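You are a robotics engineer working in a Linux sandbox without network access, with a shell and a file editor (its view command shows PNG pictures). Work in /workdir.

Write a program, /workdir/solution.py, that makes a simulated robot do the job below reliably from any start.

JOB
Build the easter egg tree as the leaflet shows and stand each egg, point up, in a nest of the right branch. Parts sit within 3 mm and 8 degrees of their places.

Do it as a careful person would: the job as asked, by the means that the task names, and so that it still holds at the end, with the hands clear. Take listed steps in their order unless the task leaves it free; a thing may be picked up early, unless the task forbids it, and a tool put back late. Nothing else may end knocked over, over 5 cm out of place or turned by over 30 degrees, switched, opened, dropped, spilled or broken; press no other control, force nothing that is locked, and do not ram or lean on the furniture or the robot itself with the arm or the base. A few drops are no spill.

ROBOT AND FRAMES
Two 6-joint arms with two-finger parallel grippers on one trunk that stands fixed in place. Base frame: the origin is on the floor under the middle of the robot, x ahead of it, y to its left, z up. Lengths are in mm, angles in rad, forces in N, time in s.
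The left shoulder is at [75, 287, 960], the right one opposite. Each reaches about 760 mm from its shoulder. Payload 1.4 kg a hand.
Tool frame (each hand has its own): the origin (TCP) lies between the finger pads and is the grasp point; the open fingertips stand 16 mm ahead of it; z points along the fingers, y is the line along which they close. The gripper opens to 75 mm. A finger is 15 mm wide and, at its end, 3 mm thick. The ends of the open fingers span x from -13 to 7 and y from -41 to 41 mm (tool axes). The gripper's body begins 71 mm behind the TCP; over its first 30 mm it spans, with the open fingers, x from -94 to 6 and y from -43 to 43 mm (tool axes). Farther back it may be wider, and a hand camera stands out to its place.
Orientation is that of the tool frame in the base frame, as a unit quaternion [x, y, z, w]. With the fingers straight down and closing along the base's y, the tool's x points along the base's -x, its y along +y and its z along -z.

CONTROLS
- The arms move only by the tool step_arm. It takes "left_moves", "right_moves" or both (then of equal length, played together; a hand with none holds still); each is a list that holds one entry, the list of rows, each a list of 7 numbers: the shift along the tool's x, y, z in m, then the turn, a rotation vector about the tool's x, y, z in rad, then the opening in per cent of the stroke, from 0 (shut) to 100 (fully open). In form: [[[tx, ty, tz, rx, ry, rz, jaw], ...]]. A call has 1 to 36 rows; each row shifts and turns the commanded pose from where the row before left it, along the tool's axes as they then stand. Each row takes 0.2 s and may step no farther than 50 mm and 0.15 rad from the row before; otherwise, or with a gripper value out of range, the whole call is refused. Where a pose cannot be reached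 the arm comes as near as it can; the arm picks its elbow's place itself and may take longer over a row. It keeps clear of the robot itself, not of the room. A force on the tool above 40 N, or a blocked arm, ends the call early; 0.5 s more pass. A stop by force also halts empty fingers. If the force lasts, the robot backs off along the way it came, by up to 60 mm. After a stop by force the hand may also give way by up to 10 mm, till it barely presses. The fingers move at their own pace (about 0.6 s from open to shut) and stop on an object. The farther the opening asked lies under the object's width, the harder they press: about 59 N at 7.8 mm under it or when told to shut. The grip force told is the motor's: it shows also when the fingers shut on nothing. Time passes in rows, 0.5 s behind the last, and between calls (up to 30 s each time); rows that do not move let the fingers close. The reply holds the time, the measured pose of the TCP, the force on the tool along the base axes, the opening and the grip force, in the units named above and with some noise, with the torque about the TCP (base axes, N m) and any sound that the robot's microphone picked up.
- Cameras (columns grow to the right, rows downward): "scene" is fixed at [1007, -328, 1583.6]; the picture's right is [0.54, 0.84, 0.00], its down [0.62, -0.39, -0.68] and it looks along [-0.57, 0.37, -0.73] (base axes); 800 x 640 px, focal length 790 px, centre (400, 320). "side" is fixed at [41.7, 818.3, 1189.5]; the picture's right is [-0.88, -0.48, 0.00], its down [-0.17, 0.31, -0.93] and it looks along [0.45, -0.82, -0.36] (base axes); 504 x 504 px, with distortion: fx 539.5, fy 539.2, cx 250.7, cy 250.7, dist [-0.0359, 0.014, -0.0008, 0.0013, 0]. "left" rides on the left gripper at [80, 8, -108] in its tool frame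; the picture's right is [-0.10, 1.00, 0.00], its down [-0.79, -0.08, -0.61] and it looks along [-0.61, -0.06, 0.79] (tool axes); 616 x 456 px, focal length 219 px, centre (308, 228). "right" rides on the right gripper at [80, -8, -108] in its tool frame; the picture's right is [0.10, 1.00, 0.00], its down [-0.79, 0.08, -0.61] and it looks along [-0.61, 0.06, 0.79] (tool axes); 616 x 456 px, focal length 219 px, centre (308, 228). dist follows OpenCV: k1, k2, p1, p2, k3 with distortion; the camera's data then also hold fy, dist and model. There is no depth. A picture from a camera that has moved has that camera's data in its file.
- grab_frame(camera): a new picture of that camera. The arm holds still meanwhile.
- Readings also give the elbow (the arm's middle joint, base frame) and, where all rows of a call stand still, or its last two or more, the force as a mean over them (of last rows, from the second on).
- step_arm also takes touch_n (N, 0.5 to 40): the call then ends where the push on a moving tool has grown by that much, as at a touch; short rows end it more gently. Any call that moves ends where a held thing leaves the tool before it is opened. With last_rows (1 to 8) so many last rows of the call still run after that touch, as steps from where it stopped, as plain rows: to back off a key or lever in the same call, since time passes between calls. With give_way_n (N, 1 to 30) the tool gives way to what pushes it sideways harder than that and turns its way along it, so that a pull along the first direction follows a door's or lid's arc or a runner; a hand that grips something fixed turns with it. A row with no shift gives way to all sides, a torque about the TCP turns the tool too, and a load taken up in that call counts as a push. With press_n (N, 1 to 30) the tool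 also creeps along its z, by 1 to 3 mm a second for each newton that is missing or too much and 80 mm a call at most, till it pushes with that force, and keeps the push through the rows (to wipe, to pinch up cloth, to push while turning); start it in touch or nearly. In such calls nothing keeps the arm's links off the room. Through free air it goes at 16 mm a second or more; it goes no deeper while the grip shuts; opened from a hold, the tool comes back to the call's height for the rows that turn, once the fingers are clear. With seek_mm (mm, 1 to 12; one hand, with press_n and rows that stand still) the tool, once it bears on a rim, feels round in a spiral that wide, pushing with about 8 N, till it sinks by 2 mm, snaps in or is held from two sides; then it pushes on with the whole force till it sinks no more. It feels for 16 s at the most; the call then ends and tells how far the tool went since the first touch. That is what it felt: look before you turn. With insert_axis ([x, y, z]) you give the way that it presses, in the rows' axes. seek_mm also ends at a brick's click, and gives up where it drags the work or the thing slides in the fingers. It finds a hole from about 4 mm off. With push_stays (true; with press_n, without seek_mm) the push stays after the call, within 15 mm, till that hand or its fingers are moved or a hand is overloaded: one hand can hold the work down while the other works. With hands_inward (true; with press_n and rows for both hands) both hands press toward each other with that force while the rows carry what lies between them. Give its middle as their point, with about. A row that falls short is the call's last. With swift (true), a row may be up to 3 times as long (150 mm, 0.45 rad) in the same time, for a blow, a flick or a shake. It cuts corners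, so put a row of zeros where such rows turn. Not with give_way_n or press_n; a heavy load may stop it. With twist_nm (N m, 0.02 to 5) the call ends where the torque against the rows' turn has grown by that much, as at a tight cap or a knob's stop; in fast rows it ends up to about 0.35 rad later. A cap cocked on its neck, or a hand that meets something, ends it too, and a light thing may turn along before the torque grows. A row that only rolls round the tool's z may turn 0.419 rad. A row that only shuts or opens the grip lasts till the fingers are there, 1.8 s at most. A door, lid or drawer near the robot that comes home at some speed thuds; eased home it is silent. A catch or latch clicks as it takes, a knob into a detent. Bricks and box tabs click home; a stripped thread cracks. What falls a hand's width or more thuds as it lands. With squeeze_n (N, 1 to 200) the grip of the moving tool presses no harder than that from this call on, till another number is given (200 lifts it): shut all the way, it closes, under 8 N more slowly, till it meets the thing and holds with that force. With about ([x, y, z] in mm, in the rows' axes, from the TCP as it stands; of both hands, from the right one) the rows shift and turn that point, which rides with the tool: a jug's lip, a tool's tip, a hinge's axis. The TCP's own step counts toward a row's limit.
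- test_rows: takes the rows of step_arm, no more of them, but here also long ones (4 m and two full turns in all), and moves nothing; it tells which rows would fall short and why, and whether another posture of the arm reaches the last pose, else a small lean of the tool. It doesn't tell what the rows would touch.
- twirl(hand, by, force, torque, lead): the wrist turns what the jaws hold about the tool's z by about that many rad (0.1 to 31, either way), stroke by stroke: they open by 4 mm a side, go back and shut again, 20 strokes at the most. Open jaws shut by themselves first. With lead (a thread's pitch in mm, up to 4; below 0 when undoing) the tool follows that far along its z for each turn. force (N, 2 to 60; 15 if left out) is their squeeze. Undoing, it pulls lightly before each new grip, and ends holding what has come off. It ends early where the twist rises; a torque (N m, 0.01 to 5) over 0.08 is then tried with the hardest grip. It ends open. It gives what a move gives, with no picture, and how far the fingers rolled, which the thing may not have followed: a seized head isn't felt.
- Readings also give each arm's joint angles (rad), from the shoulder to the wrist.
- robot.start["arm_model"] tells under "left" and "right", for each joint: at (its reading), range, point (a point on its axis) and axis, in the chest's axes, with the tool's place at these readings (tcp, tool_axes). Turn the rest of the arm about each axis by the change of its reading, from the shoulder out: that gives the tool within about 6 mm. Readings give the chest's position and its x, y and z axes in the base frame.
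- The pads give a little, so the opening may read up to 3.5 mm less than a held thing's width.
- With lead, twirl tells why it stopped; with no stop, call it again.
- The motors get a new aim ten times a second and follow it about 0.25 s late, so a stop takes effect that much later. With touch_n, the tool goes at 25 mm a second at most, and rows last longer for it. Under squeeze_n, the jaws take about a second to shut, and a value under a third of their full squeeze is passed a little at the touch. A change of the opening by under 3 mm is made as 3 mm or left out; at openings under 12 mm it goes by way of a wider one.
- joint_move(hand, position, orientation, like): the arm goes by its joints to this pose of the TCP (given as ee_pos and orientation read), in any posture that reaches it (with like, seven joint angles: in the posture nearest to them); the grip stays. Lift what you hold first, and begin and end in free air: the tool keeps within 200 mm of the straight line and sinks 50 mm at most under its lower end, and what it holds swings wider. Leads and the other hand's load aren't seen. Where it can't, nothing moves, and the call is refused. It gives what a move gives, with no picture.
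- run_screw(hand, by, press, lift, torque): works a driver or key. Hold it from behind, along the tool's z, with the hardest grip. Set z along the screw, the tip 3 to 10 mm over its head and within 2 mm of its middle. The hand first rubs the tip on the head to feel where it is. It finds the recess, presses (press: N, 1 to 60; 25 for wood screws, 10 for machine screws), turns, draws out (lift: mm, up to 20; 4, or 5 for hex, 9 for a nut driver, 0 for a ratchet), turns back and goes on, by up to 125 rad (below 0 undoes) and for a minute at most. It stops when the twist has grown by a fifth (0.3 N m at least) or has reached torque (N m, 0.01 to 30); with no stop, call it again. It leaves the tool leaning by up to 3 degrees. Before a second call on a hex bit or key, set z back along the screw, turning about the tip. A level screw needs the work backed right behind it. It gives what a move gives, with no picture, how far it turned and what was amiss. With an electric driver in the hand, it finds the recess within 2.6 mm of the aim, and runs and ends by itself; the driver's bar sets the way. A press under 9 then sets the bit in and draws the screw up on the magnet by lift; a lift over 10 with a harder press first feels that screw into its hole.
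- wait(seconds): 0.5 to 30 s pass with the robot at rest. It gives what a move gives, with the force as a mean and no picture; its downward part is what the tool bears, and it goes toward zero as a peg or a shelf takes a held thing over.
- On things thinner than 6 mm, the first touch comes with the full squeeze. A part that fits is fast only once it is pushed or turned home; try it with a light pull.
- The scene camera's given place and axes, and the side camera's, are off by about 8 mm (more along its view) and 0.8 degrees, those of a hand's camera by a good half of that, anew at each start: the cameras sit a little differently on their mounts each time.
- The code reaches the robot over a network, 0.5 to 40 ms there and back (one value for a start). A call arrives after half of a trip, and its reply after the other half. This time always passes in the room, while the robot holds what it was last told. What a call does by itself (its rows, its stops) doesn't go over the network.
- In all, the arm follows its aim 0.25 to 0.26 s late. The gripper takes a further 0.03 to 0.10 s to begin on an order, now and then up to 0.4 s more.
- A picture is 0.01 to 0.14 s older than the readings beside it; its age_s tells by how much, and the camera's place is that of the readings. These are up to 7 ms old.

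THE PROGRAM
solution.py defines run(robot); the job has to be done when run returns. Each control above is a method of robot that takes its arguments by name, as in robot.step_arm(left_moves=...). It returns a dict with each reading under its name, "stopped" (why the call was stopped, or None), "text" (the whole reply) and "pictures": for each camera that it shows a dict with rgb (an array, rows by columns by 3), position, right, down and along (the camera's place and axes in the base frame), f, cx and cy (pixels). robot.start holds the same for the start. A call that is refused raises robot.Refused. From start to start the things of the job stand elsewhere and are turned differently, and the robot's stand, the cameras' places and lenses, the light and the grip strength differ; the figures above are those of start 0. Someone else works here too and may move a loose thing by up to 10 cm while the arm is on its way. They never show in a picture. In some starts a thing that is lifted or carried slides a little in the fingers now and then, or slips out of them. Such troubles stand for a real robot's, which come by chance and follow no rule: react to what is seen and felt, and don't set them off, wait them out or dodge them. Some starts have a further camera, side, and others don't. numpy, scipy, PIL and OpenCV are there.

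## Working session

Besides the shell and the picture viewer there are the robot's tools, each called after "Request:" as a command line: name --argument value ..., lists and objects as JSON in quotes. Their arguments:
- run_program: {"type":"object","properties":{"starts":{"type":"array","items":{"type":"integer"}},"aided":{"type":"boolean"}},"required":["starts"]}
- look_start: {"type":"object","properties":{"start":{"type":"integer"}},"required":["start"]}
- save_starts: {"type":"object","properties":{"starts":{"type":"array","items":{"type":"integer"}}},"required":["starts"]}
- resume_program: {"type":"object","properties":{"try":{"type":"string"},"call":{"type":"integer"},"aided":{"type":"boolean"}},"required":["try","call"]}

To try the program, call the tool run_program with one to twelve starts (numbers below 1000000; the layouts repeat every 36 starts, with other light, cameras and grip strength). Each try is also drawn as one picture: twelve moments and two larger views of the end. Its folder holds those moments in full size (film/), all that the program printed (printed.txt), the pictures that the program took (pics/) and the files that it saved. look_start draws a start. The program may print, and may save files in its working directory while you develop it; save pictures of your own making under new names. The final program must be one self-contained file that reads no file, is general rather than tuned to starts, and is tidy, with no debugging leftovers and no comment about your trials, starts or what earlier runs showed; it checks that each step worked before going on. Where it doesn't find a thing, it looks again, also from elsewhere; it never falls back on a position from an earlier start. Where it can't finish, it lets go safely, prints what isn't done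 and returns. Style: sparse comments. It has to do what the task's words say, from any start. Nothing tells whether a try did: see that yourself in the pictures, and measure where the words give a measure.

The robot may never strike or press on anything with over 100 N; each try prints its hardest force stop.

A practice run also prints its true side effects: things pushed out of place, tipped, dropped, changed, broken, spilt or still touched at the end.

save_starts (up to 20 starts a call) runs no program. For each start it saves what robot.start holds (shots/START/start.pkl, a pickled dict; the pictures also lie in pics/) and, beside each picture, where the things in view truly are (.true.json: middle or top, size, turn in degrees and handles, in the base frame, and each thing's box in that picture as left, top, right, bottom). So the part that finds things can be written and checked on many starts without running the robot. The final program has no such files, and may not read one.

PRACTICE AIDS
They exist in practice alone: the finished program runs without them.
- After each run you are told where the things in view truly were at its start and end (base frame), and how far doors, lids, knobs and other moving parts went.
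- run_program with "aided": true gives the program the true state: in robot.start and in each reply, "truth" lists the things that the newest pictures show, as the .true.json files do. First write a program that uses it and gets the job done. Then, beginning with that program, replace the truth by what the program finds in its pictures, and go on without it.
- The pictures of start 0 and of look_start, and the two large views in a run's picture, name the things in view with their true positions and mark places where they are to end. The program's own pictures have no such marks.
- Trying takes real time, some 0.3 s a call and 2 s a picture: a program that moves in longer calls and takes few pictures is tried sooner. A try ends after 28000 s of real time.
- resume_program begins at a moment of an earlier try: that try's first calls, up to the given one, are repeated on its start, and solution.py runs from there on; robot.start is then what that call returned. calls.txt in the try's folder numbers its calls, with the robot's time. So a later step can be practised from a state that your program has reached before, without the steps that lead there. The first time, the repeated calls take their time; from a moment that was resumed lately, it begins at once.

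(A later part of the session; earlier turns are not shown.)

```bash
cd /workdir; sed -n 331,600p src/c_vision.py
```

```text
    for i, (rows, cols) in enumerate(ndimage.find_objects(labels)):
        window = np.s_[max(rows.start - 5, 0):rows.stop + 5, max(cols.start - 5, 0):cols.stop + 5]
        away, green = ndimage.distance_transform_edt(labels[window] != i + 1), view.rgb[window][..., 1]
        rim = (away > 2) & (away < 3.5)
        if 8 < (away == 0).sum() < 3000 and pale[window][rim].mean() > 0.65:
            half = (np.percentile(green[away == 0], 10) + np.median(green[rim])) / 2
            patch, rim = (np.argwhere(mask)[:, ::-1] + (window[1].start, window[0].start) for mask in ((away < 2) & (green < half), rim))
            within, around = (np.isin(view.cast(things, u)[2], REDS).sum() / max(len(u), 1) for u in (patch, rim))
            vivid = len(patch) > 20 and np.percentile(view.at(view.tone, patch)[:, 0], 80) > np.median(view.at(view.tone, rim)[:, 0]) + 0.35
            if vivid and (within < 0.2 or around > within - 0.15):
                found.append(patch)
    return found


def bird_candidates(views, things, kind, spots, seats):
    """The bird has the board's colour, so it is sought by its wing: resting poses that lay the wing on a red patch."""
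    found, best = [], []
    for view in views:
        eye = view.eye.T[:3, 3]
        for patch, rest, level in product(wings(view, things), resting(kind), (spots[:, 2].min(), spots[:, 2].max())):
            ray = view.eye.T[:3, :3] @ np.r_[(patch.mean(0) - view.centre) / view.f, 1]
            corners = apply(rest, [(x, -7.4 * np.sign(ray @ rest[:3, 1]), z) for x, z in WING]) + UP * level
            shift = eye + ray * (corners[:, 2].mean() - eye[2]) / ray[2] - corners.mean(0)
            triangle = np.c_[view.project(corners + shift), np.ones(3)]
            shared = (np.c_[patch, np.ones(len(patch))] @ np.linalg.pinv(triangle) > -0.03).all(1).sum()
            overlap = shared / (abs(np.linalg.det(triangle)) * 0.6 + len(patch) - shared)
            if overlap > 0.65 and ray[2] < 0 and np.linalg.norm(spots - shift - UP * level, axis=1).min() < 9:
                found.append((shifted(rest, shift + UP * level), overlap))
    for T, _ in sorted(found, key=lambda pair: -pair[1]):
        if all(np.linalg.norm((T - other)[:3] * (1, 1, 1, 0.02)) > 0.5 for other in best):
            best.append(T)
    return best[:12], seats


def riders(things, thing):
    return [other for other in things if thing in other.chain()]


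def fit_alone(views, things, thing, T, spread, reaches):
    """Fit one thing, with all that it carries, from the pose T, and tell how well the views bear it out."""
    thing.put(T, spread, thing.parent)
    refine(views, things, [thing], reaches, riders(things, thing))
    found, weight, miss = np.concatenate([(view.last.found, view.last.weight, view.last.miss) for view in views], 1)
    fit = likeness(views, things, thing)
    fit.quality = (found + weight * np.exp(-2 * miss ** 2)).sum() / (len(miss) + 10) - fit.wrong
    fit.share, fit.T, fit.cov = found.sum() / max(len(miss), 1), thing.T, thing.cov
    return fit


def as_it_is(views, things, thing, favour):
    """The thing's present estimate as a fit, favoured over others."""
    T, cov = thing.T, thing.cov
    fit = fit_alone(views, things, thing, T, np.ones(6), (3, 1.5))
    fit.T, fit.cov, fit.quality = T, cov, fit.quality + favour
    return fit


def keep_best(thing, fits):
    best = max(fits, key=lambda fit: fit.quality)
    thing.put(best.T, np.zeros(6), thing.parent)
    thing.cov = best.cov
    return best


def fit_spin(views, things, thing):
    """Turn a thing with a square peg about its axis toward where the peg's edges stand out best, as steps or as glints."""
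    start, angles, scores = thing.local, np.arange(-45, 45, 1.5) * DEG, []
    for angle in angles:
        thing.local, score = start @ upright((0, 0, 0), angle), 0
        for view in views:
            m = view.outline(things, [thing])
            on_peg, m.u = m.local[:, 2] > PEGS[thing.kind][0] + 1, m.u - 0.4 * m.outward[:, None] * m.n
            a, b, c, d, e = np.log(view.across(m, np.array([-1.3, -0.8, 0, 0.8, 1.3]))[0] + 8).transpose(1, 0, 2)
            contrast = np.hypot(np.linalg.norm(d - b, axis=1), 3.5 * np.maximum((2 * c - a - e).mean(1), 0) * (m.outward == 0))[on_peg]
            score += (contrast / (contrast + 0.25) - 0.15).sum() / (len(contrast) + 20)
        scores.append(score + 0.02 * np.exp(-(angle / 0.15) ** 2))
    angle = angles[np.argmax(scores)]
    thing.local = start @ upright((0, 0, 0), angle * (0.6 if abs(angle) < 0.15 else 1))
    thing.cov[5, 5] += (2 * DEG) ** 2


def fit_tipping(views, things, branch):
    """Fit a branch and all above it, trying the angles that an egg may have tipped it to."""
    level = upright(branch.T[:3, 3], heading(branch.T))
    poses = [branch.T] + [level @ pose(R=turn(1, angle * DEG)) for angle in (0, -3.5, 3.5, -7, 7)]
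    keep_best(branch, [fit_alone(views, things, branch, T, (3, 2, 1, 2, 2, 1.5), (7, 3, 1.5)) for T in poses])


@cache
def egg_turns():
    """Every way that an egg may be turned, about 5 degrees apart; a quarter turn about its axis makes no difference."""
    k = np.arange(1600)
    angles = [(swing, tilt, spin) for swing, tilt in zip(k * 2.39996, np.arccos(1 - (k + 0.5) / 800)) for spin in np.arange(0, 90, 5) * DEG]
    return np.float32(Rotation.from_euler('ZYZ', angles).as_matrix())


def strokes(view, things, egg):
    """Round an egg: the picture's small pale marks, scaled by their spread, where nothing hides it, and the patch's corner."""
    belly = apply(egg.T, UP * EGG_BELLY)
    far = np.linalg.norm(belly - view.eye.T[:3, 3])
    size, middle = view.f / apply(inv(view.eye.T), belly)[2], view.project(belly)
    if not 0.6 < size < 4 or not view.inside(middle):
        return None
    half = int(45 * size)
    u = np.rint(middle) + np.mgrid[-half:half + 1, -half:half + 1][::-1].transpose(1, 2, 0)
    pale = cv2.morphologyEx(np.log(view.at(view.rgb, u).min(2) + 15), cv2.MORPH_TOPHAT, np.ones((2 * int(1.6 * size + 0.7) + 1,) * 2))
    clear = view.cast([thing for thing in things if thing is not egg], u.reshape(-1, 2))[0].reshape(pale.shape) > far - 3
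    clear = ndimage.binary_erosion(clear & view.inside(u), iterations=2)
    own = clear & (view.cast([egg], u.reshape(-1, 2))[1] == 0).reshape(pale.shape)
    if own.sum() < 150:
        return None
    pale = np.minimum(pale, np.percentile(pale[own], 93))
    return view, np.float32((pale - pale[own].mean()) / (pale[own].std() + 1e-6) * clear), np.float32(clear), u[0, 0]


def paint_match(patches, belly, turns):
    """For each of the turns of an egg about its belly: by how many spreads of chance its paint agrees with the patches."""
    (points, normals, pale), agreement, weights = egg_paint(), 0, 1
    for view, marks, clear, corner in patches:
        back = inv(view.eye.T)
        R, centre = np.float32(back[:3, :3]) @ turns, np.float32(apply(back, belly))
        x, y, z = (R[:, i] @ points.T + centre[i] for i in range(3))
        facing = -(np.float32(unit(centre)) @ R) @ normals.T - 20 / np.linalg.norm(centre)
        col, row = (c / z * np.float32(view.f) + np.float32(zero) for c, zero in zip((x, y), view.centre - corner))
        weight = np.clip(np.float32(3 * facing - 0.5), 0, 1) * pale
        agreement = agreement + (weight * cv2.remap(marks, col, row, cv2.INTER_LINEAR)).sum(1)
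        weights = weights + (weight ** 2 * cv2.remap(clear, col, row, cv2.INTER_NEAREST)).sum(1)
    return agreement / np.sqrt(weights + 10)


def fit_paint(views, things, egg):
    """A fit of an egg, turned to where its paint is seen; None if that cannot be made out. The egg is left as it is."""
    patches = list(filter(None, (strokes(view, things, egg) for view in views)))
    if not patches:
        return None
    start, was, rng, fits = egg.T, (egg.local, egg.cov), np.random.default_rng(0), []

    def polish(belly, turns, spreads):
        for spread in spreads:
            nudges = Rotation.from_rotvec(np.r_[[[0, 0, 0]], rng.normal(size=(40, 3)) * spread * DEG]).as_matrix()
            tries = np.float32(nudges @ turns[:, None])
            scores = paint_match(patches, belly, tries.reshape(-1, 3, 3)).reshape(len(turns), -1)
            turns = tries[np.arange(len(turns)), scores.argmax(1)]
        return turns, scores.max(1)

    belly = apply(start, UP * EGG_BELLY)
    turns, scores = polish(belly, egg_turns()[np.argsort(-paint_match(patches, belly, egg_turns()))[:60]], (2.5, 1.3))
    while len(fits) < 5 and scores.max() > 0:
        R, place = turns[scores.argmax()], belly
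        scores[turns[:, :, 2] @ R[:, 2] > 0.97] = 0
        for reaches in (5, 2.5, 1.5), (2.5, 1.5):
            least = Rotation.align_vectors([R[:, 2]], [start[:3, 2]])[0].as_matrix() @ start[:3, :3]
            fit = fit_alone(views, things, egg, pose(place - least[:, 2] * EGG_BELLY, least), (2, 2, 2, 0.5, 0.5, 0.5), reaches)
            place = apply(fit.T, UP * EGG_BELLY)
            (R,), (fit.paint,) = polish(place, R[None], (2.5, 1.5, 0.7))
        fit.quality += fit.paint / 4 + 0.1 * R[:, 2] @ start[:3, 2]
        fits.append(fit)
    egg.local, egg.cov = was
    best = max(fits, key=lambda fit: fit.quality, default=None)
    clear = all(slant(fit.T, best.T) < 14 * DEG or fit.quality < best.quality - 0.45 for fit in fits)
    return best if best and clear and best.paint > 5 and best.share + 0.03 * best.paint > 0.7 else None


def fit_tilt(views, things, egg, usual):
    """Fit an egg in a nest: as its paint shows, else by its outline, with the usual pose favoured over those rolled over."""
    def fit(T):
        return fit_alone(views, things, egg, T, (3, 3, 3, 8, 8, 8), (6, 3, 1.5))

    def rolled(angle, count):
        belly = pose(UP * EGG_BELLY)
        return [fit(usual @ belly @ screw(np.r_[0, 0, 0, turn(2, k * 2 * np.pi / count)[0] * angle * DEG]) @ inv(belly)) for k in range(count)]

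    fits = [fit(egg.T), fit_alone(views, things, egg, usual, (2, 2, 1, 2, 2, 2), (5, 2.5, 1.5))]
    plain = fits[1]
    plain.quality += 0.15
    if plain.share < 0.7:
        fits += rolled(30, 5) + rolled(75, 7)
    best = keep_best(egg, fits)
    painted = fit_paint(views, things, egg)
    return keep_best(egg, [plain if slant(painted.T, usual) < 10 * DEG else painted]) if painted else best


def fit_lying(views, things, egg):
    """Fit a loose egg as standing, which is favoured, or as lying on its side; its paint has the last word."""
    def fit(rest, spread, nudge=(0, 0)):
        belly = apply(egg.T, UP * EGG_BELLY)[:2] + nudge
        return fit_alone(views, things, egg, shifted(rest, np.r_[belly, level]), spread, (6, 3, 1.5))

    start, level, lying = egg.T, BOARD_LEVEL - 12 * (apply(egg.T, UP * EGG_BELLY)[2] < BOARD_LEVEL + 14.5), resting(egg.kind)[1:]
    fits = [as_it_is(views, things, egg, 0.06)] if abs(start[2, 2] - lying[0][2, 2]) < 0.08 else []
    for rest, nudge in [(T, (0, 0)) for T in lying[::2]] + [(np.eye(4), d) for d in ((0, 0), (5, 0), (-5, 0), (0, 5), (0, -5))]:
        egg.put(start, np.ones(6))
        fits.append(fit(rest, LYING_EGG if lean(rest) else STANDING_EGG, nudge))
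        fits[-1].quality += 0.12 * (not lean(rest))
    best = keep_best(egg, fits)
    painted = fit_paint(views, things, egg)
    if not painted or slant(painted.T, best.T) < 8 * DEG:
        return best
    rest = min(np.eye(4), upright((0, 0, 0), np.arctan2(*painted.T[1::-1, 2])) @ lying[0], key=lambda T: slant(T, painted.T))
    return fit(rest, STANDING_EGG) if slant(rest, painted.T) < 14 * DEG else keep_best(egg, [painted])


def fit_slid(views, things, part, way):
    """Fit a held part as if it had slid along the fingers."""
    poses = [shifted(part.T, way * far) for far in (-5, 4, 8, 13, 18)]
    return keep_best(part, [as_it_is(views, things, part, 0.08)] + [
        fit_alone(views, things, part, T, (2, 2, 2, 1.5, 1.5, 1.5), (5, 2.5, 1.5)) for T in poses])


def fit_widely(views, things, thing, axes, spread):
    """Fit a thing from many poses that are strewn round its present one by `spread` (mm, degrees) in the given axes."""
    rng, fits = np.random.default_rng(0), [as_it_is(views, things, thing, 0.15)]
    for scale in np.linspace(1.2, 0.4, 24):
        best = keep_best(thing, fits)
        if best.share > 0.8:
            break
        frame = pose(apply(best.T, skin(thing.kind)[0].mean(0)), axes)
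        T = frame @ screw(rng.normal(size=6) * spread * np.repeat([scale, scale * DEG], 3)) @ inv(frame) @ best.T
        fits.append(fit_alone(views, things, thing, T, (4, 4, 4, 6, 6, 6), (10, 5, 2.5, 1.5)))
    return keep_best(thing, fits)


def find(views, things, kind, spots, seats):
    """The best fit of one more thing of this kind to the views, with the trust that it earns; or None."""
    thing, fits = Thing(kind, np.eye(4), np.ones(6)), []
    for seated, poses in enumerate((bird_candidates if kind == 'bird' else candidates)(views, things, kind, spots, seats)):
        for T in poses:
            lying = lean(T) > 1
            spread = LYING_EGG if kind in EGGS else (5, 5, 2, 10, 10, 15)
            spread = (3, 3, 3, 5, 5, 10) if seated else spread if lying else (5, 5, 0.1, 0.1, 0.1, 15)
            fit = fit_alone(views, things + [thing], thing, T, spread, (8, 4, 2, 1.5))
            if seated and kind in EGGS:
                fit = fit_tilt(views, things + [thing], thing, T)
            fit.thing = Thing(kind, fit.T, spread)
            fit.trust = (fit.quality + 0.25 * (kind == 'bird') - (0.25 if kind in EGGS else 0.1) * lying) * min(fit.shown / (0.5 if seated else 0.7), 1)
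            if fit.quality > 0.35 and fit.wrong < 0.3 and fit.right > 60 and (seated or Room(things).gap(part_balls(kind, fit.T)) > -6):
                fits.append(fit)
    return max(fits, key=lambda fit: fit.trust * fit.right ** 0.2, default=None)


def find_board(view, level):
    """Where a level board at this height best lies between table on all sides, as the view shows it."""
    area = Thing('board', upright((450, 0, level)), np.ones(6))
    area.solids = [Solid(box((-250, 250), (-600, 600), (-1, 0)), 'board')]
    view.balance([area])
    cells = np.mgrid[50:950:5, -800:800:5].transpose(1, 2, 0)
    u = view.project(np.dstack([cells, np.full(cells.shape[:2], level)]))
    table, board = view.at(view.odds[0], u), view.at(view.odds[1], u)
    vote = np.float32((board - table) / (board + table + 1) * view.inside(u))
    best = []
    for yaw in np.arange(-9, 10, 3) * DEG:
        off = abs(np.mgrid[-230:231:5, -440:441:5].transpose(1, 2, 0) @ turn(2, yaw)[:2, :2]) - (150, 370)
        edge = off.max(2)
        score = cv2.filter2D(vote, -1, np.float32(np.where(edge < 0, 0.3 + 0.7 * (edge > -40), -1.0 * (edge < 40))),
                             borderType=cv2.BORDER_CONSTANT)
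        best.append((score.max(), yaw, *cells.reshape(-1, 2)[score.argmax()]))
    _, yaw, x, y = max(best)
    return upright((x, y, level), yaw)
```

```bash
sleep 200; cat /tmp/d4.txt /tmp/d19.txt; pgrep -f dry.py
```

```text
4: picks 17 sim 605s pics 235 cpu 167s | PAIR | blue r c21* t0 | blue l c17 t-70 | PAIR
19: picks 15 sim 519s pics 215 cpu 96s | watch True 325 | PAIR | PAIR
```

Request:
run_program --starts '[252,253,254,256,258,259,260,261,263,264,267,268]' --aided false

```text
start 252: the program ran to its end; ended at 1000 s after 581 calls; force stops 0; side effects: none; picture: runs/019_start252/film.png
truly, at the start (base frame, mm): trunk piece middle [317.0, -25.0, 783.0], turned 142.0 degrees; long branch middle [520.0, 285.0, 760.0], turned -90.0 degrees; red easter egg middle [520.0, -115.0, 779.0], turned -90.0 degrees; red easter egg middle [440.0, -115.0, 779.0], turned -90.0 degrees; trunk piece middle [340.0, -127.0, 783.0], turned -90.0 degrees; middle branch middle [440.0, 285.0, 760.0], turned -90.0 degrees; blue easter egg middle [520.0, -190.0, 779.0], turned -90.0 degrees; blue easter egg middle [440.0, -190.0, 779.0], turned -90.0 degrees; trunk piece middle [340.0, -189.0, 783.0], turned -90.0 degrees; short branch middle [360.0, 285.0, 760.0], turned -90.0 degrees; yellow easter egg middle [520.0, -265.0, 779.0], turned -90.0 degrees; yellow easter egg middle [440.0, -265.0, 779.0], turned -90.0 degrees; wooden bird middle [340.0, -260.0, 782.0], turned -90.0 degrees; egg tree foot middle [440.0, 60.0, 773.0], turned -90.0 degrees; pale work board middle [420.0, 60.0, 750.0], turned -90.0 degrees
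truly, at the end (base frame, mm): trunk piece middle [440.0, 60.0, 809.0], turned 179.0 degrees; long branch middle [440.0, 60.0, 820.0], turned 89.0 degrees; red easter egg middle [441.0, -50.0, 845.0], turned -71.0 degrees; red easter egg middle [441.0, 171.0, 845.0], turned 150.0 degrees; trunk piece middle [441.0, 60.0, 855.0], turned -90.0 degrees; middle branch middle [440.0, 60.0, 866.0], turned -178.0 degrees; blue easter egg middle [357.0, 56.0, 891.0], turned -121.0 degrees; blue easter egg middle [527.0, 61.0, 891.0], turned 165.0 degrees; trunk piece middle [440.0, 60.0, 901.0], turned -90.0 degrees; short branch middle [440.0, 59.0, 912.0], turned -90.0 degrees; yellow easter egg middle [442.0, 2.0, 937.0], turned -64.0 degrees; yellow easter egg middle [440.0, 115.0, 937.0], turned -124.0 degrees; wooden bird middle [440.0, 59.0, 945.0], turned -89.0 degrees

start 253: the program ran to its end; ended at 902 s after 495 calls; force stops 0; side effects: none; picture: runs/019_start253/film.png
truly, at the start (base frame, mm): trunk piece middle [372.0, -49.0, 783.0], turned 93.0 degrees; long branch middle [570.0, 235.0, 760.0], turned -90.0 degrees; red easter egg middle [570.0, -165.0, 779.0], turned -90.0 degrees; red easter egg middle [490.0, -165.0, 779.0], turned -90.0 degrees; trunk piece middle [324.0, -83.0, 783.0], turned -68.0 degrees; middle branch middle [490.0, 235.0, 760.0], turned -90.0 degrees; blue easter egg middle [570.0, -240.0, 779.0], turned -90.0 degrees; blue easter egg middle [490.0, -240.0, 779.0], turned -90.0 degrees; trunk piece middle [390.0, -239.0, 783.0], turned -90.0 degrees; short branch middle [350.0, 228.0, 760.0], turned -69.0 degrees; yellow easter egg middle [570.0, -315.0, 779.0], turned -90.0 degrees; yellow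 easter egg middle [490.0, -315.0, 779.0], turned -90.0 degrees; wooden bird middle [390.0, -310.0, 782.0], turned -90.0 degrees; pale work board middle [470.0, 10.0, 750.0], turned -90.0 degrees; egg tree foot middle [490.0, 10.0, 773.0], turned -90.0 degrees
truly, at the end (base frame, mm): trunk piece middle [490.0, 10.0, 809.0], turned 90.0 degrees; long branch middle [490.0, 10.0, 820.0], turned -90.0 degrees; red easter egg middle [492.0, -100.0, 845.0], turned -82.0 degrees; red easter egg middle [491.0, 119.0, 845.0], turned -153.0 degrees; trunk piece middle [489.0, 10.0, 855.0], turned -90.0 degrees; middle branch middle [489.0, 10.0, 866.0], turned 1.0 degrees; blue easter egg middle [403.0, 9.0, 891.0], turned -114.0 degrees; blue easter egg middle [572.0, 12.0, 891.0], turned -105.0 degrees; trunk piece middle [489.0, 10.0, 901.0], turned -90.0 degrees; short branch middle [489.0, 9.0, 912.0], turned -90.0 degrees; yellow easter egg middle [489.0, -49.0, 937.0], turned -41.0 degrees; yellow easter egg middle [490.0, 66.0, 937.0], turned -112.0 degrees; wooden bird middle [489.0, 9.0, 945.0], turned -90.0 degrees
truly, parts that move: brown mailer right inner wall turns from 90 (shut) to 0 (open) degrees: 0 at the start, 0 to 0 on the way, 0 at the end

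start 254: the program ran to its end; ended at 929 s after 515 calls; force stops 0; side effects: none; picture: runs/019_start254/film.png
truly, at the start (base frame, mm): trunk piece middle [291.0, 6.0, 783.0], turned 87.0 degrees; long branch middle [520.0, 285.0, 760.0], turned -90.0 degrees; red easter egg middle [520.0, -115.0, 779.0], turned -90.0 degrees; red easter egg middle [440.0, -115.0, 779.0], turned -90.0 degrees; trunk piece middle [340.0, -127.0, 783.0], turned -90.0 degrees; middle branch middle [440.0, 285.0, 760.0], turned -90.0 degrees; blue easter egg middle [520.0, -190.0, 779.0], turned -90.0 degrees; blue easter egg middle [440.0, -190.0, 779.0], turned -90.0 degrees; trunk piece middle [340.0, -189.0, 783.0], turned -90.0 degrees; short branch middle [320.0, 274.0, 760.0], turned 29.0 degrees; yellow easter egg middle [520.0, -265.0, 779.0], turned -90.0 degrees; yellow easter egg middle [440.0, -265.0, 779.0], turned -90.0 degrees; wooden bird middle [370.0, -376.0, 752.0], turned 85.0 degrees; egg tree foot middle [440.0, 60.0, 773.0], turned -90.0 degrees; pale work board middle [420.0, 60.0, 750.0], turned -90.0 degrees
truly, at the end (base frame, mm): trunk piece middle [440.0, 60.0, 809.0], turned 90.0 degrees; long branch middle [441.0, 60.0, 820.0], turned 91.0 degrees; red easter egg middle [443.0, -50.0, 845.0], turned -73.0 degrees; red easter egg middle [440.0, 170.0, 845.0], turned 163.0 degrees; trunk piece middle [440.0, 60.0, 855.0], turned -90.0 degrees; middle branch middle [440.0, 61.0, 866.0], turned 180.0 degrees; blue easter egg middle [357.0, 62.0, 891.0], turned -112.0 degrees; blue easter egg middle [524.0, 60.0, 891.0], turned -121.0 degrees; trunk piece middle [440.0, 60.0, 901.0], turned -90.0 degrees; short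 branch middle [439.0, 60.0, 912.0], turned 90.0 degrees; yellow easter egg middle [441.0, 2.0, 937.0], turned -69.0 degrees; yellow easter egg middle [440.0, 117.0, 937.0], turned -79.0 degrees; wooden bird middle [440.0, 60.0, 945.0], turned -90.0 degrees

start 256: the program ran to its end; ended at 1756 s after 1061 calls; force stops 0; side effects: none; picture: runs/019_start256/film.png
truly, at the start (base frame, mm): trunk piece middle [327.0, -74.0, 754.0], turned 73.0 degrees; long branch middle [620.0, 285.0, 760.0], turned -90.0 degrees; red easter egg middle [620.0, -115.0, 779.0], turned -90.0 degrees; red easter egg middle [540.0, -115.0, 779.0], turned -90.0 degrees; trunk piece middle [440.0, -127.0, 783.0], turned -90.0 degrees; middle branch middle [540.0, 285.0, 760.0], turned -90.0 degrees; blue easter egg middle [620.0, -190.0, 779.0], turned -90.0 degrees; blue easter egg middle [540.0, -190.0, 779.0], turned -90.0 degrees; trunk piece middle [498.0, -359.0, 753.0], turned 96.0 degrees; short branch middle [460.0, 285.0, 760.0], turned -90.0 degrees; yellow easter egg middle [620.0, -265.0, 779.0], turned -90.0 degrees; yellow easter egg middle [540.0, -265.0, 779.0], turned -90.0 degrees; wooden bird middle [440.0, -260.0, 782.0], turned -90.0 degrees; pale work board middle [520.0, 60.0, 750.0], turned -90.0 degrees; egg tree foot middle [540.0, 60.0, 773.0], turned -90.0 degrees
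truly, at the end (base frame, mm): trunk piece middle [540.0, 60.0, 855.0], turned 180.0 degrees; long branch middle [541.0, 60.0, 820.0], turned -90.0 degrees; red easter egg middle [542.0, -49.0, 845.0], turned -41.0 degrees; red easter egg middle [541.0, 169.0, 845.0], turned -131.0 degrees; trunk piece middle [541.0, 60.0, 809.0], turned -89.0 degrees; middle branch middle [540.0, 60.0, 866.0], turned -1.0 degrees; blue easter egg middle [456.0, 61.0, 891.0], turned -73.0 degrees; blue easter egg middle [626.0, 57.0, 891.0], turned 172.0 degrees; trunk piece middle [540.0, 60.0, 901.0], turned 0.0 degrees; short branch middle [540.0, 59.0, 912.0], turned -89.0 degrees; yellow easter egg middle [542.0, 3.0, 937.0], turned -70.0 degrees; yellow easter egg middle [540.0, 116.0, 937.0], turned -112.0 degrees; wooden bird middle [541.0, 59.0, 945.0], turned -90.0 degrees
the trunk piece does not go on to the peg
the trunk piece does not go on to the peg
the left arm cannot reach

start 258: the program ran to its end; ended at 1034 s after 550 calls; force stops 0; side effects: none; picture: runs/019_start258/film.png
truly, at the start (base frame, mm): trunk piece middle [414.0, -13.0, 783.0], turned -32.0 degrees; long branch middle [620.0, 285.0, 760.0], turned -90.0 degrees; red easter egg middle [620.0, -115.0, 779.0], turned -90.0 degrees; red easter egg middle [540.0, -115.0, 779.0], turned -90.0 degrees; trunk piece middle [440.0, -127.0, 783.0], turned -90.0 degrees; middle branch middle [540.0, 285.0, 760.0], turned -90.0 degrees; blue easter egg middle [620.0, -190.0, 779.0], turned -90.0 degrees; blue easter egg middle [540.0, -190.0, 779.0], turned -90.0 degrees; trunk piece middle [440.0, -189.0, 783.0], turned -90.0 degrees; short branch middle [460.0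, 285.0, 760.0], turned -90.0 degrees; yellow easter egg middle [620.0, -265.0, 779.0], turned -90.0 degrees; yellow easter egg middle [540.0, -265.0, 779.0], turned -90.0 degrees; wooden bird middle [440.0, -260.0, 782.0], turned -90.0 degrees; pale work board middle [520.0, 60.0, 750.0], turned -90.0 degrees; egg tree foot middle [540.0, 60.0, 773.0], turned -90.0 degrees
truly, at the end (base frame, mm): trunk piece middle [540.0, 60.0, 809.0], turned 0.0 degrees; long branch middle [540.0, 60.0, 820.0], turned -90.0 degrees; red easter egg middle [541.0, -51.0, 845.0], turned 5.0 degrees; red easter egg middle [540.0, 168.0, 845.0], turned -150.0 degrees; trunk piece middle [540.0, 60.0, 855.0], turned -90.0 degrees; middle branch middle [540.0, 60.0, 866.0], turned -1.0 degrees; blue easter egg middle [455.0, 61.0, 891.0], turned -81.0 degrees; blue easter egg middle [625.0, 58.0, 891.0], turned -164.0 degrees; trunk piece middle [539.0, 60.0, 901.0], turned -90.0 degrees; short branch middle [539.0, 59.0, 912.0], turned -90.0 degrees; yellow easter egg middle [539.0, 2.0, 937.0], turned -64.0 degrees; yellow easter egg middle [540.0, 116.0, 937.0], turned -84.0 degrees; wooden bird middle [540.0, 59.0, 945.0], turned -89.0 degrees
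truly, parts that move: brown mailer front wall turns from 90 (shut) to 0 (open) degrees: 0 at the start, 0 to 0 on the way, 0 at the end; brown mailer right front ear turns from 90 (shut) to 0 (open) degrees: -0 at the start, -0 to -0 on the way, -0 at the end

start 259: the program ran to its end; ended at 900 s after 595 calls; force stops 0; side effects: none; picture: runs/019_start259/film.png
truly, at the start (base frame, mm): trunk piece middle [390.0, -65.0, 783.0], turned -90.0 degrees; long branch middle [570.0, 285.0, 760.0], turned -90.0 degrees; red easter egg middle [570.0, -115.0, 779.0], turned -90.0 degrees; red easter egg middle [490.0, -115.0, 779.0], turned -90.0 degrees; trunk piece middle [390.0, -127.0, 783.0], turned -90.0 degrees; middle branch middle [490.0, 285.0, 760.0], turned -90.0 degrees; blue easter egg middle [570.0, -190.0, 779.0], turned -90.0 degrees; blue easter egg middle [490.0, -190.0, 779.0], turned -90.0 degrees; trunk piece middle [390.0, -189.0, 783.0], turned -90.0 degrees; short branch middle [410.0, 285.0, 760.0], turned -90.0 degrees; yellow easter egg middle [570.0, -265.0, 779.0], turned -90.0 degrees; yellow easter egg middle [490.0, -265.0, 779.0], turned -90.0 degrees; wooden bird middle [462.0, -365.0, 752.0], turned -93.0 degrees; egg tree foot middle [490.0, 60.0, 773.0], turned -90.0 degrees; pale work board middle [470.0, 60.0, 750.0], turned -90.0 degrees
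truly, at the end (base frame, mm): trunk piece middle [491.0, 59.0, 809.0], turned -90.0 degrees; long branch middle [564.0, 285.0, 760.0], turned -88.0 degrees; red easter egg middle [570.0, -115.0, 779.0], turned -90.0 degrees; red easter egg middle [490.0, -115.0, 779.0], turned -90.0 degrees; trunk piece middle [390.0, -127.0, 783.0], turned -90.0 degrees; middle branch middle [490.0, 285.0, 760.0], turned -90.0 degrees; blue easter egg middle [570.0, -190.0, 779.0], turned -90.0 degrees; blue easter egg middle [490.0, -190.0, 779.0], turned -90.0 degrees; trunk piece middle [390.0, -189.0, 783.0], turned -90.0 degrees; short branch middle [410.0, 285.0, 760.0], turned -90.0 degrees; yellow easter egg middle [570.0, -265.0, 779.0], turned -90.0 degrees; yellow easter egg middle [490.0, -265.0, 779.0], turned -90.0 degrees; wooden bird middle [462.0, -365.0, 752.0], turned -93.0 degrees
the trunk piece does not go on to the peg
the trunk piece does not go on to the peg
no hold on the long branch
no hold on the long branch
no hold on the long branch
no hold on the long branch
no hold on the long branch
no hold on the long branch
no hold on the long branch
no hold on the long branch
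no hold on the long branch
no hold on the long branch
no hold on the long branch
no hold on the long branch
no hold on the long branch
no hold on the long branch
no hold on the long branch
no hold on the long branch
Not done: the long branch is not in its place. Not on the tree: long branch, middle branch, short branch, red egg, red egg, blue egg, blue egg, yellow egg, yellow egg, trunk piece, trunk piece, bird

start 260: the program ran to its end; ended at 953 s after 538 calls; force stops 0; side effects: none; picture: runs/019_start260/film.png
truly, at the start (base frame, mm): trunk piece middle [349.0, -109.0, 783.0], turned -179.0 degrees; long branch middle [570.0, 185.0, 760.0], turned -90.0 degrees; red easter egg middle [570.0, -215.0, 779.0], turned -90.0 degrees; red easter egg middle [490.0, -215.0, 779.0], turned -90.0 degrees; trunk piece middle [390.0, -227.0, 783.0], turned -90.0 degrees; middle branch middle [490.0, 185.0, 760.0], turned -90.0 degrees; blue easter egg middle [570.0, -290.0, 779.0], turned -90.0 degrees; blue easter egg middle [490.0, -290.0, 779.0], turned -90.0 degrees; trunk piece middle [390.0, -289.0, 783.0], turned -90.0 degrees; short branch middle [410.0, 185.0, 760.0], turned -90.0 degrees; yellow easter egg middle [570.0, -365.0, 779.0], turned -90.0 degrees; yellow easter egg middle [490.0, -365.0, 779.0], turned -90.0 degrees; wooden bird middle [390.0, -360.0, 782.0], turned -90.0 degrees; pale work board middle [470.0, -40.0, 750.0], turned -90.0 degrees; egg tree foot middle [490.0, -40.0, 773.0], turned -90.0 degrees
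truly, at the end (base frame, mm): trunk piece middle [490.0, -40.0, 809.0], turned -180.0 degrees; long branch middle [490.0, -40.0, 820.0], turned -90.0 degrees; red easter egg middle [489.0, -152.0, 845.0], turned -33.0 degrees; red easter egg middle [491.0, 70.0, 845.0], turned -152.0 degrees; trunk piece middle [489.0, -40.0, 855.0], turned -91.0 degrees; middle branch middle [489.0, -40.0, 866.0], turned -1.0 degrees; blue easter egg middle [405.0, -39.0, 891.0], turned -109.0 degrees; blue easter egg middle [572.0, -42.0, 891.0], turned -129.0 degrees; trunk piece middle [489.0, -41.0, 901.0], turned -90.0 degrees; short branch middle [489.0, -41.0, 912.0], turned -90.0 degrees; yellow easter egg middle [491.0, -97.0, 937.0], turned -41.0 degrees; yellow easter egg middle [489.0, 16.0, 937.0], turned -105.0 degrees; wooden bird middle [489.0, -41.0, 945.0], turned -90.0 degrees
truly, parts that move: brown mailer right inner wall turns from 90 (shut) to 0 (open) degrees: 0 at the start, 0 to 0 on the way, 0 at the end

start 261: the program ran to its end; ended at 972 s after 554 calls; force stops 0; side effects: none; picture: runs/019_start261/film.png
truly, at the start (base frame, mm): trunk piece middle [339.0, 28.0, 783.0], turned -44.0 degrees; long branch middle [570.0, 335.0, 760.0], turned -90.0 degrees; red easter egg middle [570.0, -65.0, 779.0], turned -90.0 degrees; red easter egg middle [490.0, -65.0, 779.0], turned -90.0 degrees; trunk piece middle [390.0, -77.0, 783.0], turned -90.0 degrees; middle branch middle [490.0, 335.0, 760.0], turned -90.0 degrees; blue easter egg middle [570.0, -140.0, 779.0], turned -90.0 degrees; blue easter egg middle [490.0, -140.0, 779.0], turned -90.0 degrees; trunk piece middle [310.0, -318.0, 754.0], turned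 -170.0 degrees; short branch middle [410.0, 335.0, 760.0], turned -90.0 degrees; yellow easter egg middle [570.0, -215.0, 779.0], turned -90.0 degrees; yellow easter egg middle [490.0, -215.0, 779.0], turned -90.0 degrees; wooden bird middle [390.0, -210.0, 782.0], turned -90.0 degrees; egg tree foot middle [490.0, 110.0, 773.0], turned -90.0 degrees; pale work board middle [470.0, 110.0, 750.0], turned -90.0 degrees
truly, at the end (base frame, mm): trunk piece middle [490.0, 110.0, 809.0], turned 0.0 degrees; long branch middle [490.0, 109.0, 820.0], turned 90.0 degrees; red easter egg middle [491.0, -3.0, 845.0], turned -36.0 degrees; red easter egg middle [493.0, 220.0, 845.0], turned -170.0 degrees; trunk piece middle [490.0, 110.0, 855.0], turned -90.0 degrees; middle branch middle [490.0, 110.0, 866.0], turned 180.0 degrees; blue easter egg middle [405.0, 112.0, 891.0], turned -105.0 degrees; blue easter egg middle [578.0, 109.0, 891.0], turned -120.0 degrees; trunk piece middle [490.0, 110.0, 901.0], turned -90.0 degrees; short branch middle [490.0, 109.0, 912.0], turned 90.0 degrees; yellow easter egg middle [490.0, 53.0, 937.0], turned -71.0 degrees; yellow easter egg middle [492.0, 166.0, 937.0], turned -74.0 degrees; wooden bird middle [490.0, 109.0, 945.0], turned -90.0 degrees

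start 263: the program ran to its end; ended at 1311 s after 518 calls; force stops 0; side effects: none; picture: runs/019_start263/film.png
truly, at the start (base frame, mm): trunk piece middle [281.0, 94.0, 754.0], turned -86.0 degrees; long branch middle [570.0, 385.0, 760.0], turned -90.0 degrees; red easter egg middle [570.0, -15.0, 779.0], turned -90.0 degrees; red easter egg middle [490.0, -15.0, 779.0], turned -90.0 degrees; trunk piece middle [390.0, -27.0, 783.0], turned -90.0 degrees; middle branch middle [490.0, 385.0, 760.0], turned -90.0 degrees; blue easter egg middle [570.0, -90.0, 779.0], turned -90.0 degrees; blue easter egg middle [490.0, -90.0, 779.0], turned -90.0 degrees; trunk piece middle [390.0, -89.0, 783.0], turned -90.0 degrees; short branch middle [410.0, 385.0, 760.0], turned -90.0 degrees; yellow easter egg middle [570.0, -165.0, 779.0], turned -90.0 degrees; yellow easter egg middle [490.0, -165.0, 779.0], turned -90.0 degrees; wooden bird middle [390.0, -160.0, 782.0], turned -90.0 degrees; egg tree foot middle [490.0, 160.0, 773.0], turned -90.0 degrees; pale work board middle [470.0, 160.0, 750.0], turned -90.0 degrees
truly, at the end (base frame, mm): trunk piece middle [490.0, 162.0, 810.0], turned 180.0 degrees; long branch middle [490.0, 163.0, 822.0], turned 88.0 degrees; red easter egg middle [489.0, 31.0, 771.0], turned -136.0 degrees; red easter egg middle [494.0, 275.0, 834.0], turned 159.0 degrees; trunk piece middle [490.0, 167.0, 856.0], turned -92.0 degrees; middle branch middle [490.0, 168.0, 867.0], turned -4.0 degrees; blue easter egg middle [570.0, -90.0, 779.0], turned -90.0 degrees; blue easter egg middle [490.0, -90.0, 779.0], turned -94.0 degrees; trunk piece middle [489.0, 172.0, 901.0], turned -92.0 degrees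; short branch middle [489.0, 174.0, 913.0], turned 90.0 degrees; yellow easter egg middle [570.0, -165.0, 779.0], turned -90.0 degrees; yellow easter egg middle [490.0, -165.0, 779.0], turned -90.0 degrees; wooden bird middle [488.0, 178.0, 946.0], turned -92.0 degrees; egg tree foot middle [490.0, 160.0, 773.0], turned -90.0 degrees; pale work board middle [470.0, 160.0, 750.0], turned -90.0 degrees
the trunk piece is not where it was
the right arm stopped: stopped in row 8 (right hand): the held thing left the tool; the commanded pose is now the measured one
the red egg is turned otherwise than it seemed
no hold on the red egg
no hold takes the red egg to its place
no hold takes the red egg to its place
no hold takes the red egg to its place
no hold takes the red egg to its place
no hold takes the red egg to its place
the red egg is turned otherwise than it seemed
no hold takes the red egg to its place
the red egg is turned otherwise than it seemed
no hold takes the red egg to its place
the red egg is turned otherwise than it seemed
the right arm cannot reach
no hold takes the red egg to its place
the red egg is turned otherwise than it seemed
Not done: the red egg is not in its place. Not on the tree: red egg, blue egg, blue egg, yellow egg, yellow egg

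start 264: the program ran to its end; ended at 996 s after 532 calls; force stops 0; side effects: none; picture: runs/019_start264/film.png
truly, at the start (base frame, mm): trunk piece middle [326.0, -44.0, 783.0], turned 173.0 degrees; long branch middle [570.0, 235.0, 760.0], turned -90.0 degrees; red easter egg middle [570.0, -165.0, 779.0], turned -90.0 degrees; red easter egg middle [490.0, -165.0, 779.0], turned -90.0 degrees; trunk piece middle [435.0, -404.0, 753.0], turned 90.0 degrees; middle branch middle [490.0, 235.0, 760.0], turned -90.0 degrees; blue easter egg middle [570.0, -240.0, 779.0], turned -90.0 degrees; blue easter egg middle [490.0, -240.0, 779.0], turned -90.0 degrees; trunk piece middle [349.0, -416.0, 753.0], turned -5.0 degrees; short branch middle [410.0, 235.0, 760.0], turned -90.0 degrees; yellow easter egg middle [570.0, -315.0, 779.0], turned -90.0 degrees; yellow easter egg middle [490.0, -315.0, 779.0], turned -90.0 degrees; wooden bird middle [390.0, -310.0, 782.0], turned -90.0 degrees; pale work board middle [470.0, 10.0, 750.0], turned -90.0 degrees; egg tree foot middle [490.0, 10.0, 773.0], turned -90.0 degrees
truly, at the end (base frame, mm): trunk piece middle [490.0, 10.0, 809.0], turned -180.0 degrees; long branch middle [489.0, 10.0, 820.0], turned -91.0 degrees; red easter egg middle [488.0, -100.0, 845.0], turned -81.0 degrees; red easter egg middle [491.0, 119.0, 845.0], turned -140.0 degrees; trunk piece middle [489.0, 10.0, 855.0], turned 1.0 degrees; middle branch middle [489.0, 10.0, 866.0], turned 1.0 degrees; blue easter egg middle [404.0, 8.0, 891.0], turned -108.0 degrees; blue easter egg middle [574.0, 10.0, 891.0], turned -133.0 degrees; trunk piece middle [489.0, 10.0, 901.0], turned -179.0 degrees;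 short branch middle [489.0, 10.0, 912.0], turned -91.0 degrees; yellow easter egg middle [489.0, -48.0, 937.0], turned -50.0 degrees; yellow easter egg middle [490.0, 66.0, 937.0], turned -96.0 degrees; wooden bird middle [490.0, 10.0, 945.0], turned -89.0 degrees
truly, parts that move: brown mailer right front ear turns from 90 (shut) to 0 (open) degrees: -0 at the start, -0 to -0 on the way, -0 at the end; brown mailer right outer wall turns from 90 (shut) to 0 (open) degrees: 0 at the start, 0 to 0 on the way, 0 at the end; brown mailer right wall top turns from 90 (shut) to 0 (open) degrees: 0 at the start, 0 to 0 on the way, 0 at the end

start 267: the program ran to its end; ended at 955 s after 539 calls; force stops 0; side effects: none; picture: runs/019_start267/film.png
truly, at the start (base frame, mm): trunk piece middle [242.0, 76.0, 783.0], turned 77.0 degrees; long branch middle [470.0, 385.0, 760.0], turned -90.0 degrees; red easter egg middle [470.0, -15.0, 779.0], turned -90.0 degrees; red easter egg middle [390.0, -15.0, 779.0], turned -90.0 degrees; trunk piece middle [290.0, -27.0, 783.0], turned -90.0 degrees; middle branch middle [390.0, 385.0, 760.0], turned -90.0 degrees; blue easter egg middle [470.0, -90.0, 779.0], turned -90.0 degrees; blue easter egg middle [390.0, -90.0, 779.0], turned -90.0 degrees; trunk piece middle [290.0, -89.0, 783.0], turned -90.0 degrees; short branch middle [295.0, 389.0, 760.0], turned -102.0 degrees; yellow easter egg middle [470.0, -165.0, 779.0], turned -90.0 degrees; yellow easter egg middle [390.0, -165.0, 779.0], turned -90.0 degrees; wooden bird middle [290.0, -160.0, 782.0], turned -90.0 degrees; egg tree foot middle [390.0, 160.0, 773.0], turned -90.0 degrees; pale work board middle [370.0, 160.0,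 750.0], turned -90.0 degrees; egg tree leaflet middle [728.0, 140.0, 873.0], turned -88.0 degrees
truly, at the end (base frame, mm): trunk piece middle [390.0, 160.0, 809.0], turned 90.0 degrees; long branch middle [390.0, 160.0, 820.0], turned 89.0 degrees; red easter egg middle [388.0, 50.0, 845.0], turned -65.0 degrees; red easter egg middle [392.0, 272.0, 845.0], turned 64.0 degrees; trunk piece middle [390.0, 160.0, 855.0], turned -1.0 degrees; middle branch middle [389.0, 159.0, 866.0], turned 179.0 degrees; blue easter egg middle [305.0, 159.0, 891.0], turned -35.0 degrees; blue easter egg middle [475.0, 156.0, 891.0], turned -91.0 degrees; trunk piece middle [390.0, 159.0, 901.0], turned -2.0 degrees; short branch middle [389.0, 159.0, 912.0], turned 86.0 degrees; yellow easter egg middle [387.0, 104.0, 937.0], turned -82.0 degrees; yellow easter egg middle [393.0, 216.0, 937.0], turned -73.0 degrees; wooden bird middle [390.0, 159.0, 945.0], turned -92.0 degrees; egg tree foot middle [390.0, 160.0, 773.0], turned -90.0 degrees; pale work board middle [370.0, 160.0, 750.0], turned -90.0 degrees
the middle branch is not where it was

start 268: the program ran to its end; ended at 1711 s after 1107 calls; force stops 1, the hardest at 40 N; side effects: none; picture: runs/019_start268/film.png
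truly, at the start (base frame, mm): trunk piece middle [234.0, 58.0, 753.0], turned 71.0 degrees; long branch middle [520.0, 335.0, 760.0], turned -90.0 degrees; red easter egg middle [520.0, -65.0, 779.0], turned -90.0 degrees; red easter egg middle [440.0, -65.0, 779.0], turned -90.0 degrees; trunk piece middle [340.0, -77.0, 783.0], turned -90.0 degrees; middle branch middle [440.0, 335.0, 760.0], turned -90.0 degrees; blue easter egg middle [520.0, -140.0, 779.0], turned -90.0 degrees; blue easter egg middle [440.0, -140.0, 779.0], turned -90.0 degrees; trunk piece middle [308.0, 17.0, 783.0], turned -72.0 degrees; short branch middle [276.0, 339.0, 760.0], turned 77.0 degrees; yellow easter egg middle [520.0, -215.0, 779.0], turned -90.0 degrees; yellow easter egg middle [440.0, -215.0, 779.0], turned -90.0 degrees; wooden bird middle [340.0, -210.0, 782.0], turned -90.0 degrees; egg tree foot middle [440.0, 110.0, 773.0], turned -90.0 degrees; pale work board middle [420.0, 110.0, 750.0], turned -90.0 degrees
truly, at the end (base frame, mm): trunk piece middle [440.0, 109.0, 855.0], turned -92.0 degrees; long branch middle [440.0, 110.0, 820.0], turned 88.0 degrees; red easter egg middle [437.0, -3.0, 845.0], turned -85.0 degrees; red easter egg middle [444.0, 219.0, 845.0], turned 125.0 degrees; trunk piece middle [440.0, 109.0, 901.0], turned -92.0 degrees; middle branch middle [440.0, 109.0, 866.0], turned 178.0 degrees; blue easter egg middle [355.0, 110.0, 891.0], turned -120.0 degrees; blue easter egg middle [525.0, 105.0, 891.0], turned 167.0 degrees; trunk piece middle [440.0, 110.0, 809.0], turned -92.0 degrees; short branch middle [440.0, 109.0, 912.0], turned -92.0 degrees; yellow easter egg middle [438.0, 52.0, 937.0], turned -71.0 degrees; yellow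 easter egg middle [443.0, 166.0, 937.0], turned -73.0 degrees; wooden bird middle [440.0, 109.0, 945.0], turned -92.0 degrees; egg tree foot middle [440.0, 110.0, 773.0], turned -90.0 degrees; pale work board middle [420.0, 110.0, 750.0], turned -90.0 degrees
the trunk piece does not go on to the peg
the left arm stopped: stopped in row 6 (left hand): the force on the tool passed its limit at 40 N (the readings are from after the stop); the commanded pose is now the measured one
the right arm stopped: stopped in row 7 (right hand): the held thing left the tool; the commanded pose is now the measured one
the right arm stopped: stopped in row 7 (right hand): the held thing left the tool; the commanded pose is now the measured one
```

```bash
cd /workdir; ls runs/019_start259; L=runs/019_start259/log.txt; grep -n "PUT\|FORGET\|>>\|plan\|grip\|board" $L | cut -c1-200 | head -50
```

```text
calls.txt
film
film.png
log.txt
pics
printed.txt
snaps.pkl
solution.py
truth.pkl
11:[8 49s] board [456.9  56.  752. ] lean 0.0 hd 2.7 hands [array([7.1, 2.5, 3.7]), array([-1.4,  3.2, -0.2])]
20:[13 66s] plan 1.0s trunk piece [382.7 -73.6 752. ] lean 0.0 hd 1.9 cost 1.5 left to peg [476.4  56.6 778. ] tilt -20 rough 0
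29:[20 83s]   grip l (40,) 25.4 34.5
205:[146 231s] >> the trunk piece does not go on to the peg
388:[278 379s] >> the trunk piece does not go on to the peg
400:[287 390s] PUT trunk piece on board [-1.9 -1.2 -0. ] lean 0.0 hd 34.1 holds True | tree leans []
401:[287 390s] plan 0.8s trunk piece [557. 114. 752.] lean 0.0 hd 36.8 cost 2.0 left to peg [477.5  57.8 777.8] tilt -20 rough 0
415:[296 404s]   grip l (40,) 25.7 34.8
529:[370 504s] PUT trunk piece on peg [ 0.3 -0.5 -0.8] lean 0.5 hd -0.6 holds True | tree leans []
530:[370 504s] plan 0.3s long branch [546.1 283.9 752. ] lean 0.2 hd 92.6 cost 0.6 left to trunk piece [478.2  56.2 811.8] tilt -15 rough 0
547:[382 525s]   grip l (40,) 0.0 0.0
549:[384 527s] FORGET long branch [546.7 285.6 752. ] lean 0.2 hd 92.8
550:[384 527s] >> no hold on the long branch
554:[386 533s] plan 0.3s long branch [546.4 285.1 752. ] lean 0.0 hd 92.7 cost 0.6 left to trunk piece [478.3  56.7 811.8] tilt -15 rough 0
571:[398 552s]   grip l (40,) 0.0 0.2
573:[400 554s] FORGET long branch [546.7 286.1 752. ] lean 0.1 hd 92.9
574:[400 554s] >> no hold on the long branch
578:[402 560s] plan 0.3s long branch [546.5 285.4 752. ] lean 0.0 hd 92.7 cost 0.6 left to trunk piece [478.3  57.  811.8] tilt -15 rough 0
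595:[414 580s]   grip l (40,) 0.0 14.3
597:[416 581s] FORGET long branch [546.7 286.6 752. ] lean 0.1 hd 92.9
598:[416 581s] >> no hold on the long branch
602:[418 587s] plan 0.2s long branch [546.5 285.6 752. ] lean 0.0 hd 92.7 cost 0.6 left to trunk piece [478.4  57.3 811.8] tilt -15 rough 0
619:[430 607s]   grip l (40,) 0.0 15.5
621:[432 609s] FORGET long branch [546.7 286.2 752. ] lean 0.1 hd 92.8
622:[432 609s] >> no hold on the long branch
626:[434 614s] plan 0.3s long branch [546.6 285.6 752. ] lean 0.0 hd 92.7 cost 0.6 left to trunk piece [478.3  57.5 811.8] tilt -15 rough 0
636:[441 627s]   grip l (40,) 0.0 1.9
638:[443 629s] FORGET long branch [546.9 286.7 752. ] lean 0.0 hd 92.8
639:[443 629s] >> no hold on the long branch
643:[445 635s] plan 0.3s long branch [546.7 285.8 752. ] lean 0.0 hd 92.7 cost 0.6 left to trunk piece [478.3  57.7 811.8] tilt -15 rough 0
660:[457 654s]   grip l (40,) 0.0 14.1
662:[459 656s] FORGET long branch [546.7 286.8 752. ] lean 0.1 hd 93.1
663:[459 656s] >> no hold on the long branch
667:[461 662s] plan 0.3s long branch [546.6 286.1 752. ] lean 0.0 hd 92.7 cost 0.6 left to trunk piece [478.3  58.2 811.8] tilt -15 rough 0
684:[473 681s]   grip l (40,) 0.0 45.4
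686:[475 683s] FORGET long branch [546.8 287.  752. ] lean 0.1 hd 92.8
687:[475 683s] >> no hold on the long branch
691:[477 689s] plan 0.3s long branch [546.7 286.2 752. ] lean 0.0 hd 92.7 cost 0.6 left to trunk piece [478.5  58.1 811.8] tilt -15 rough 0
708:[489 709s]   grip l (40,) 0.0 3.6
710:[491 711s] FORGET long branch [546.7 287.  752. ] lean 0.1 hd 92.8
711:[491 711s] >> no hold on the long branch
715:[493 717s] plan 0.3s long branch [546.7 286.5 752. ] lean 0.0 hd 92.7 cost 0.6 left to trunk piece [478.3  58.2 811.8] tilt -15 rough 0
728:[502 732s]   grip l (40,) 0.0 45.4
730:[504 733s] FORGET long branch [546.8 286.7 752. ] lean 0.1 hd 92.7
731:[504 733s] >> no hold on the long branch
735:[506 739s] plan 0.2s long branch [546.8 286.3 752. ] lean 0.0 hd 92.7 cost 0.6 left to trunk piece [478.3  58.3 811.8] tilt -15 rough 0
742:[511 748s]   grip l (40,) 0.0 14.2
744:[513 750s] FORGET long branch [546.9 286.8 752. ] lean 0.1 hd 92.7
745:[513 750s] >> no hold on the long branch
749:[515 756s] plan 0.3s long branch [542.7 286.2 752. ] lean 0.0 hd 93.7 cost 0.6 left to trunk piece [478.4  58.2 811.8] tilt -15 rough 0
```

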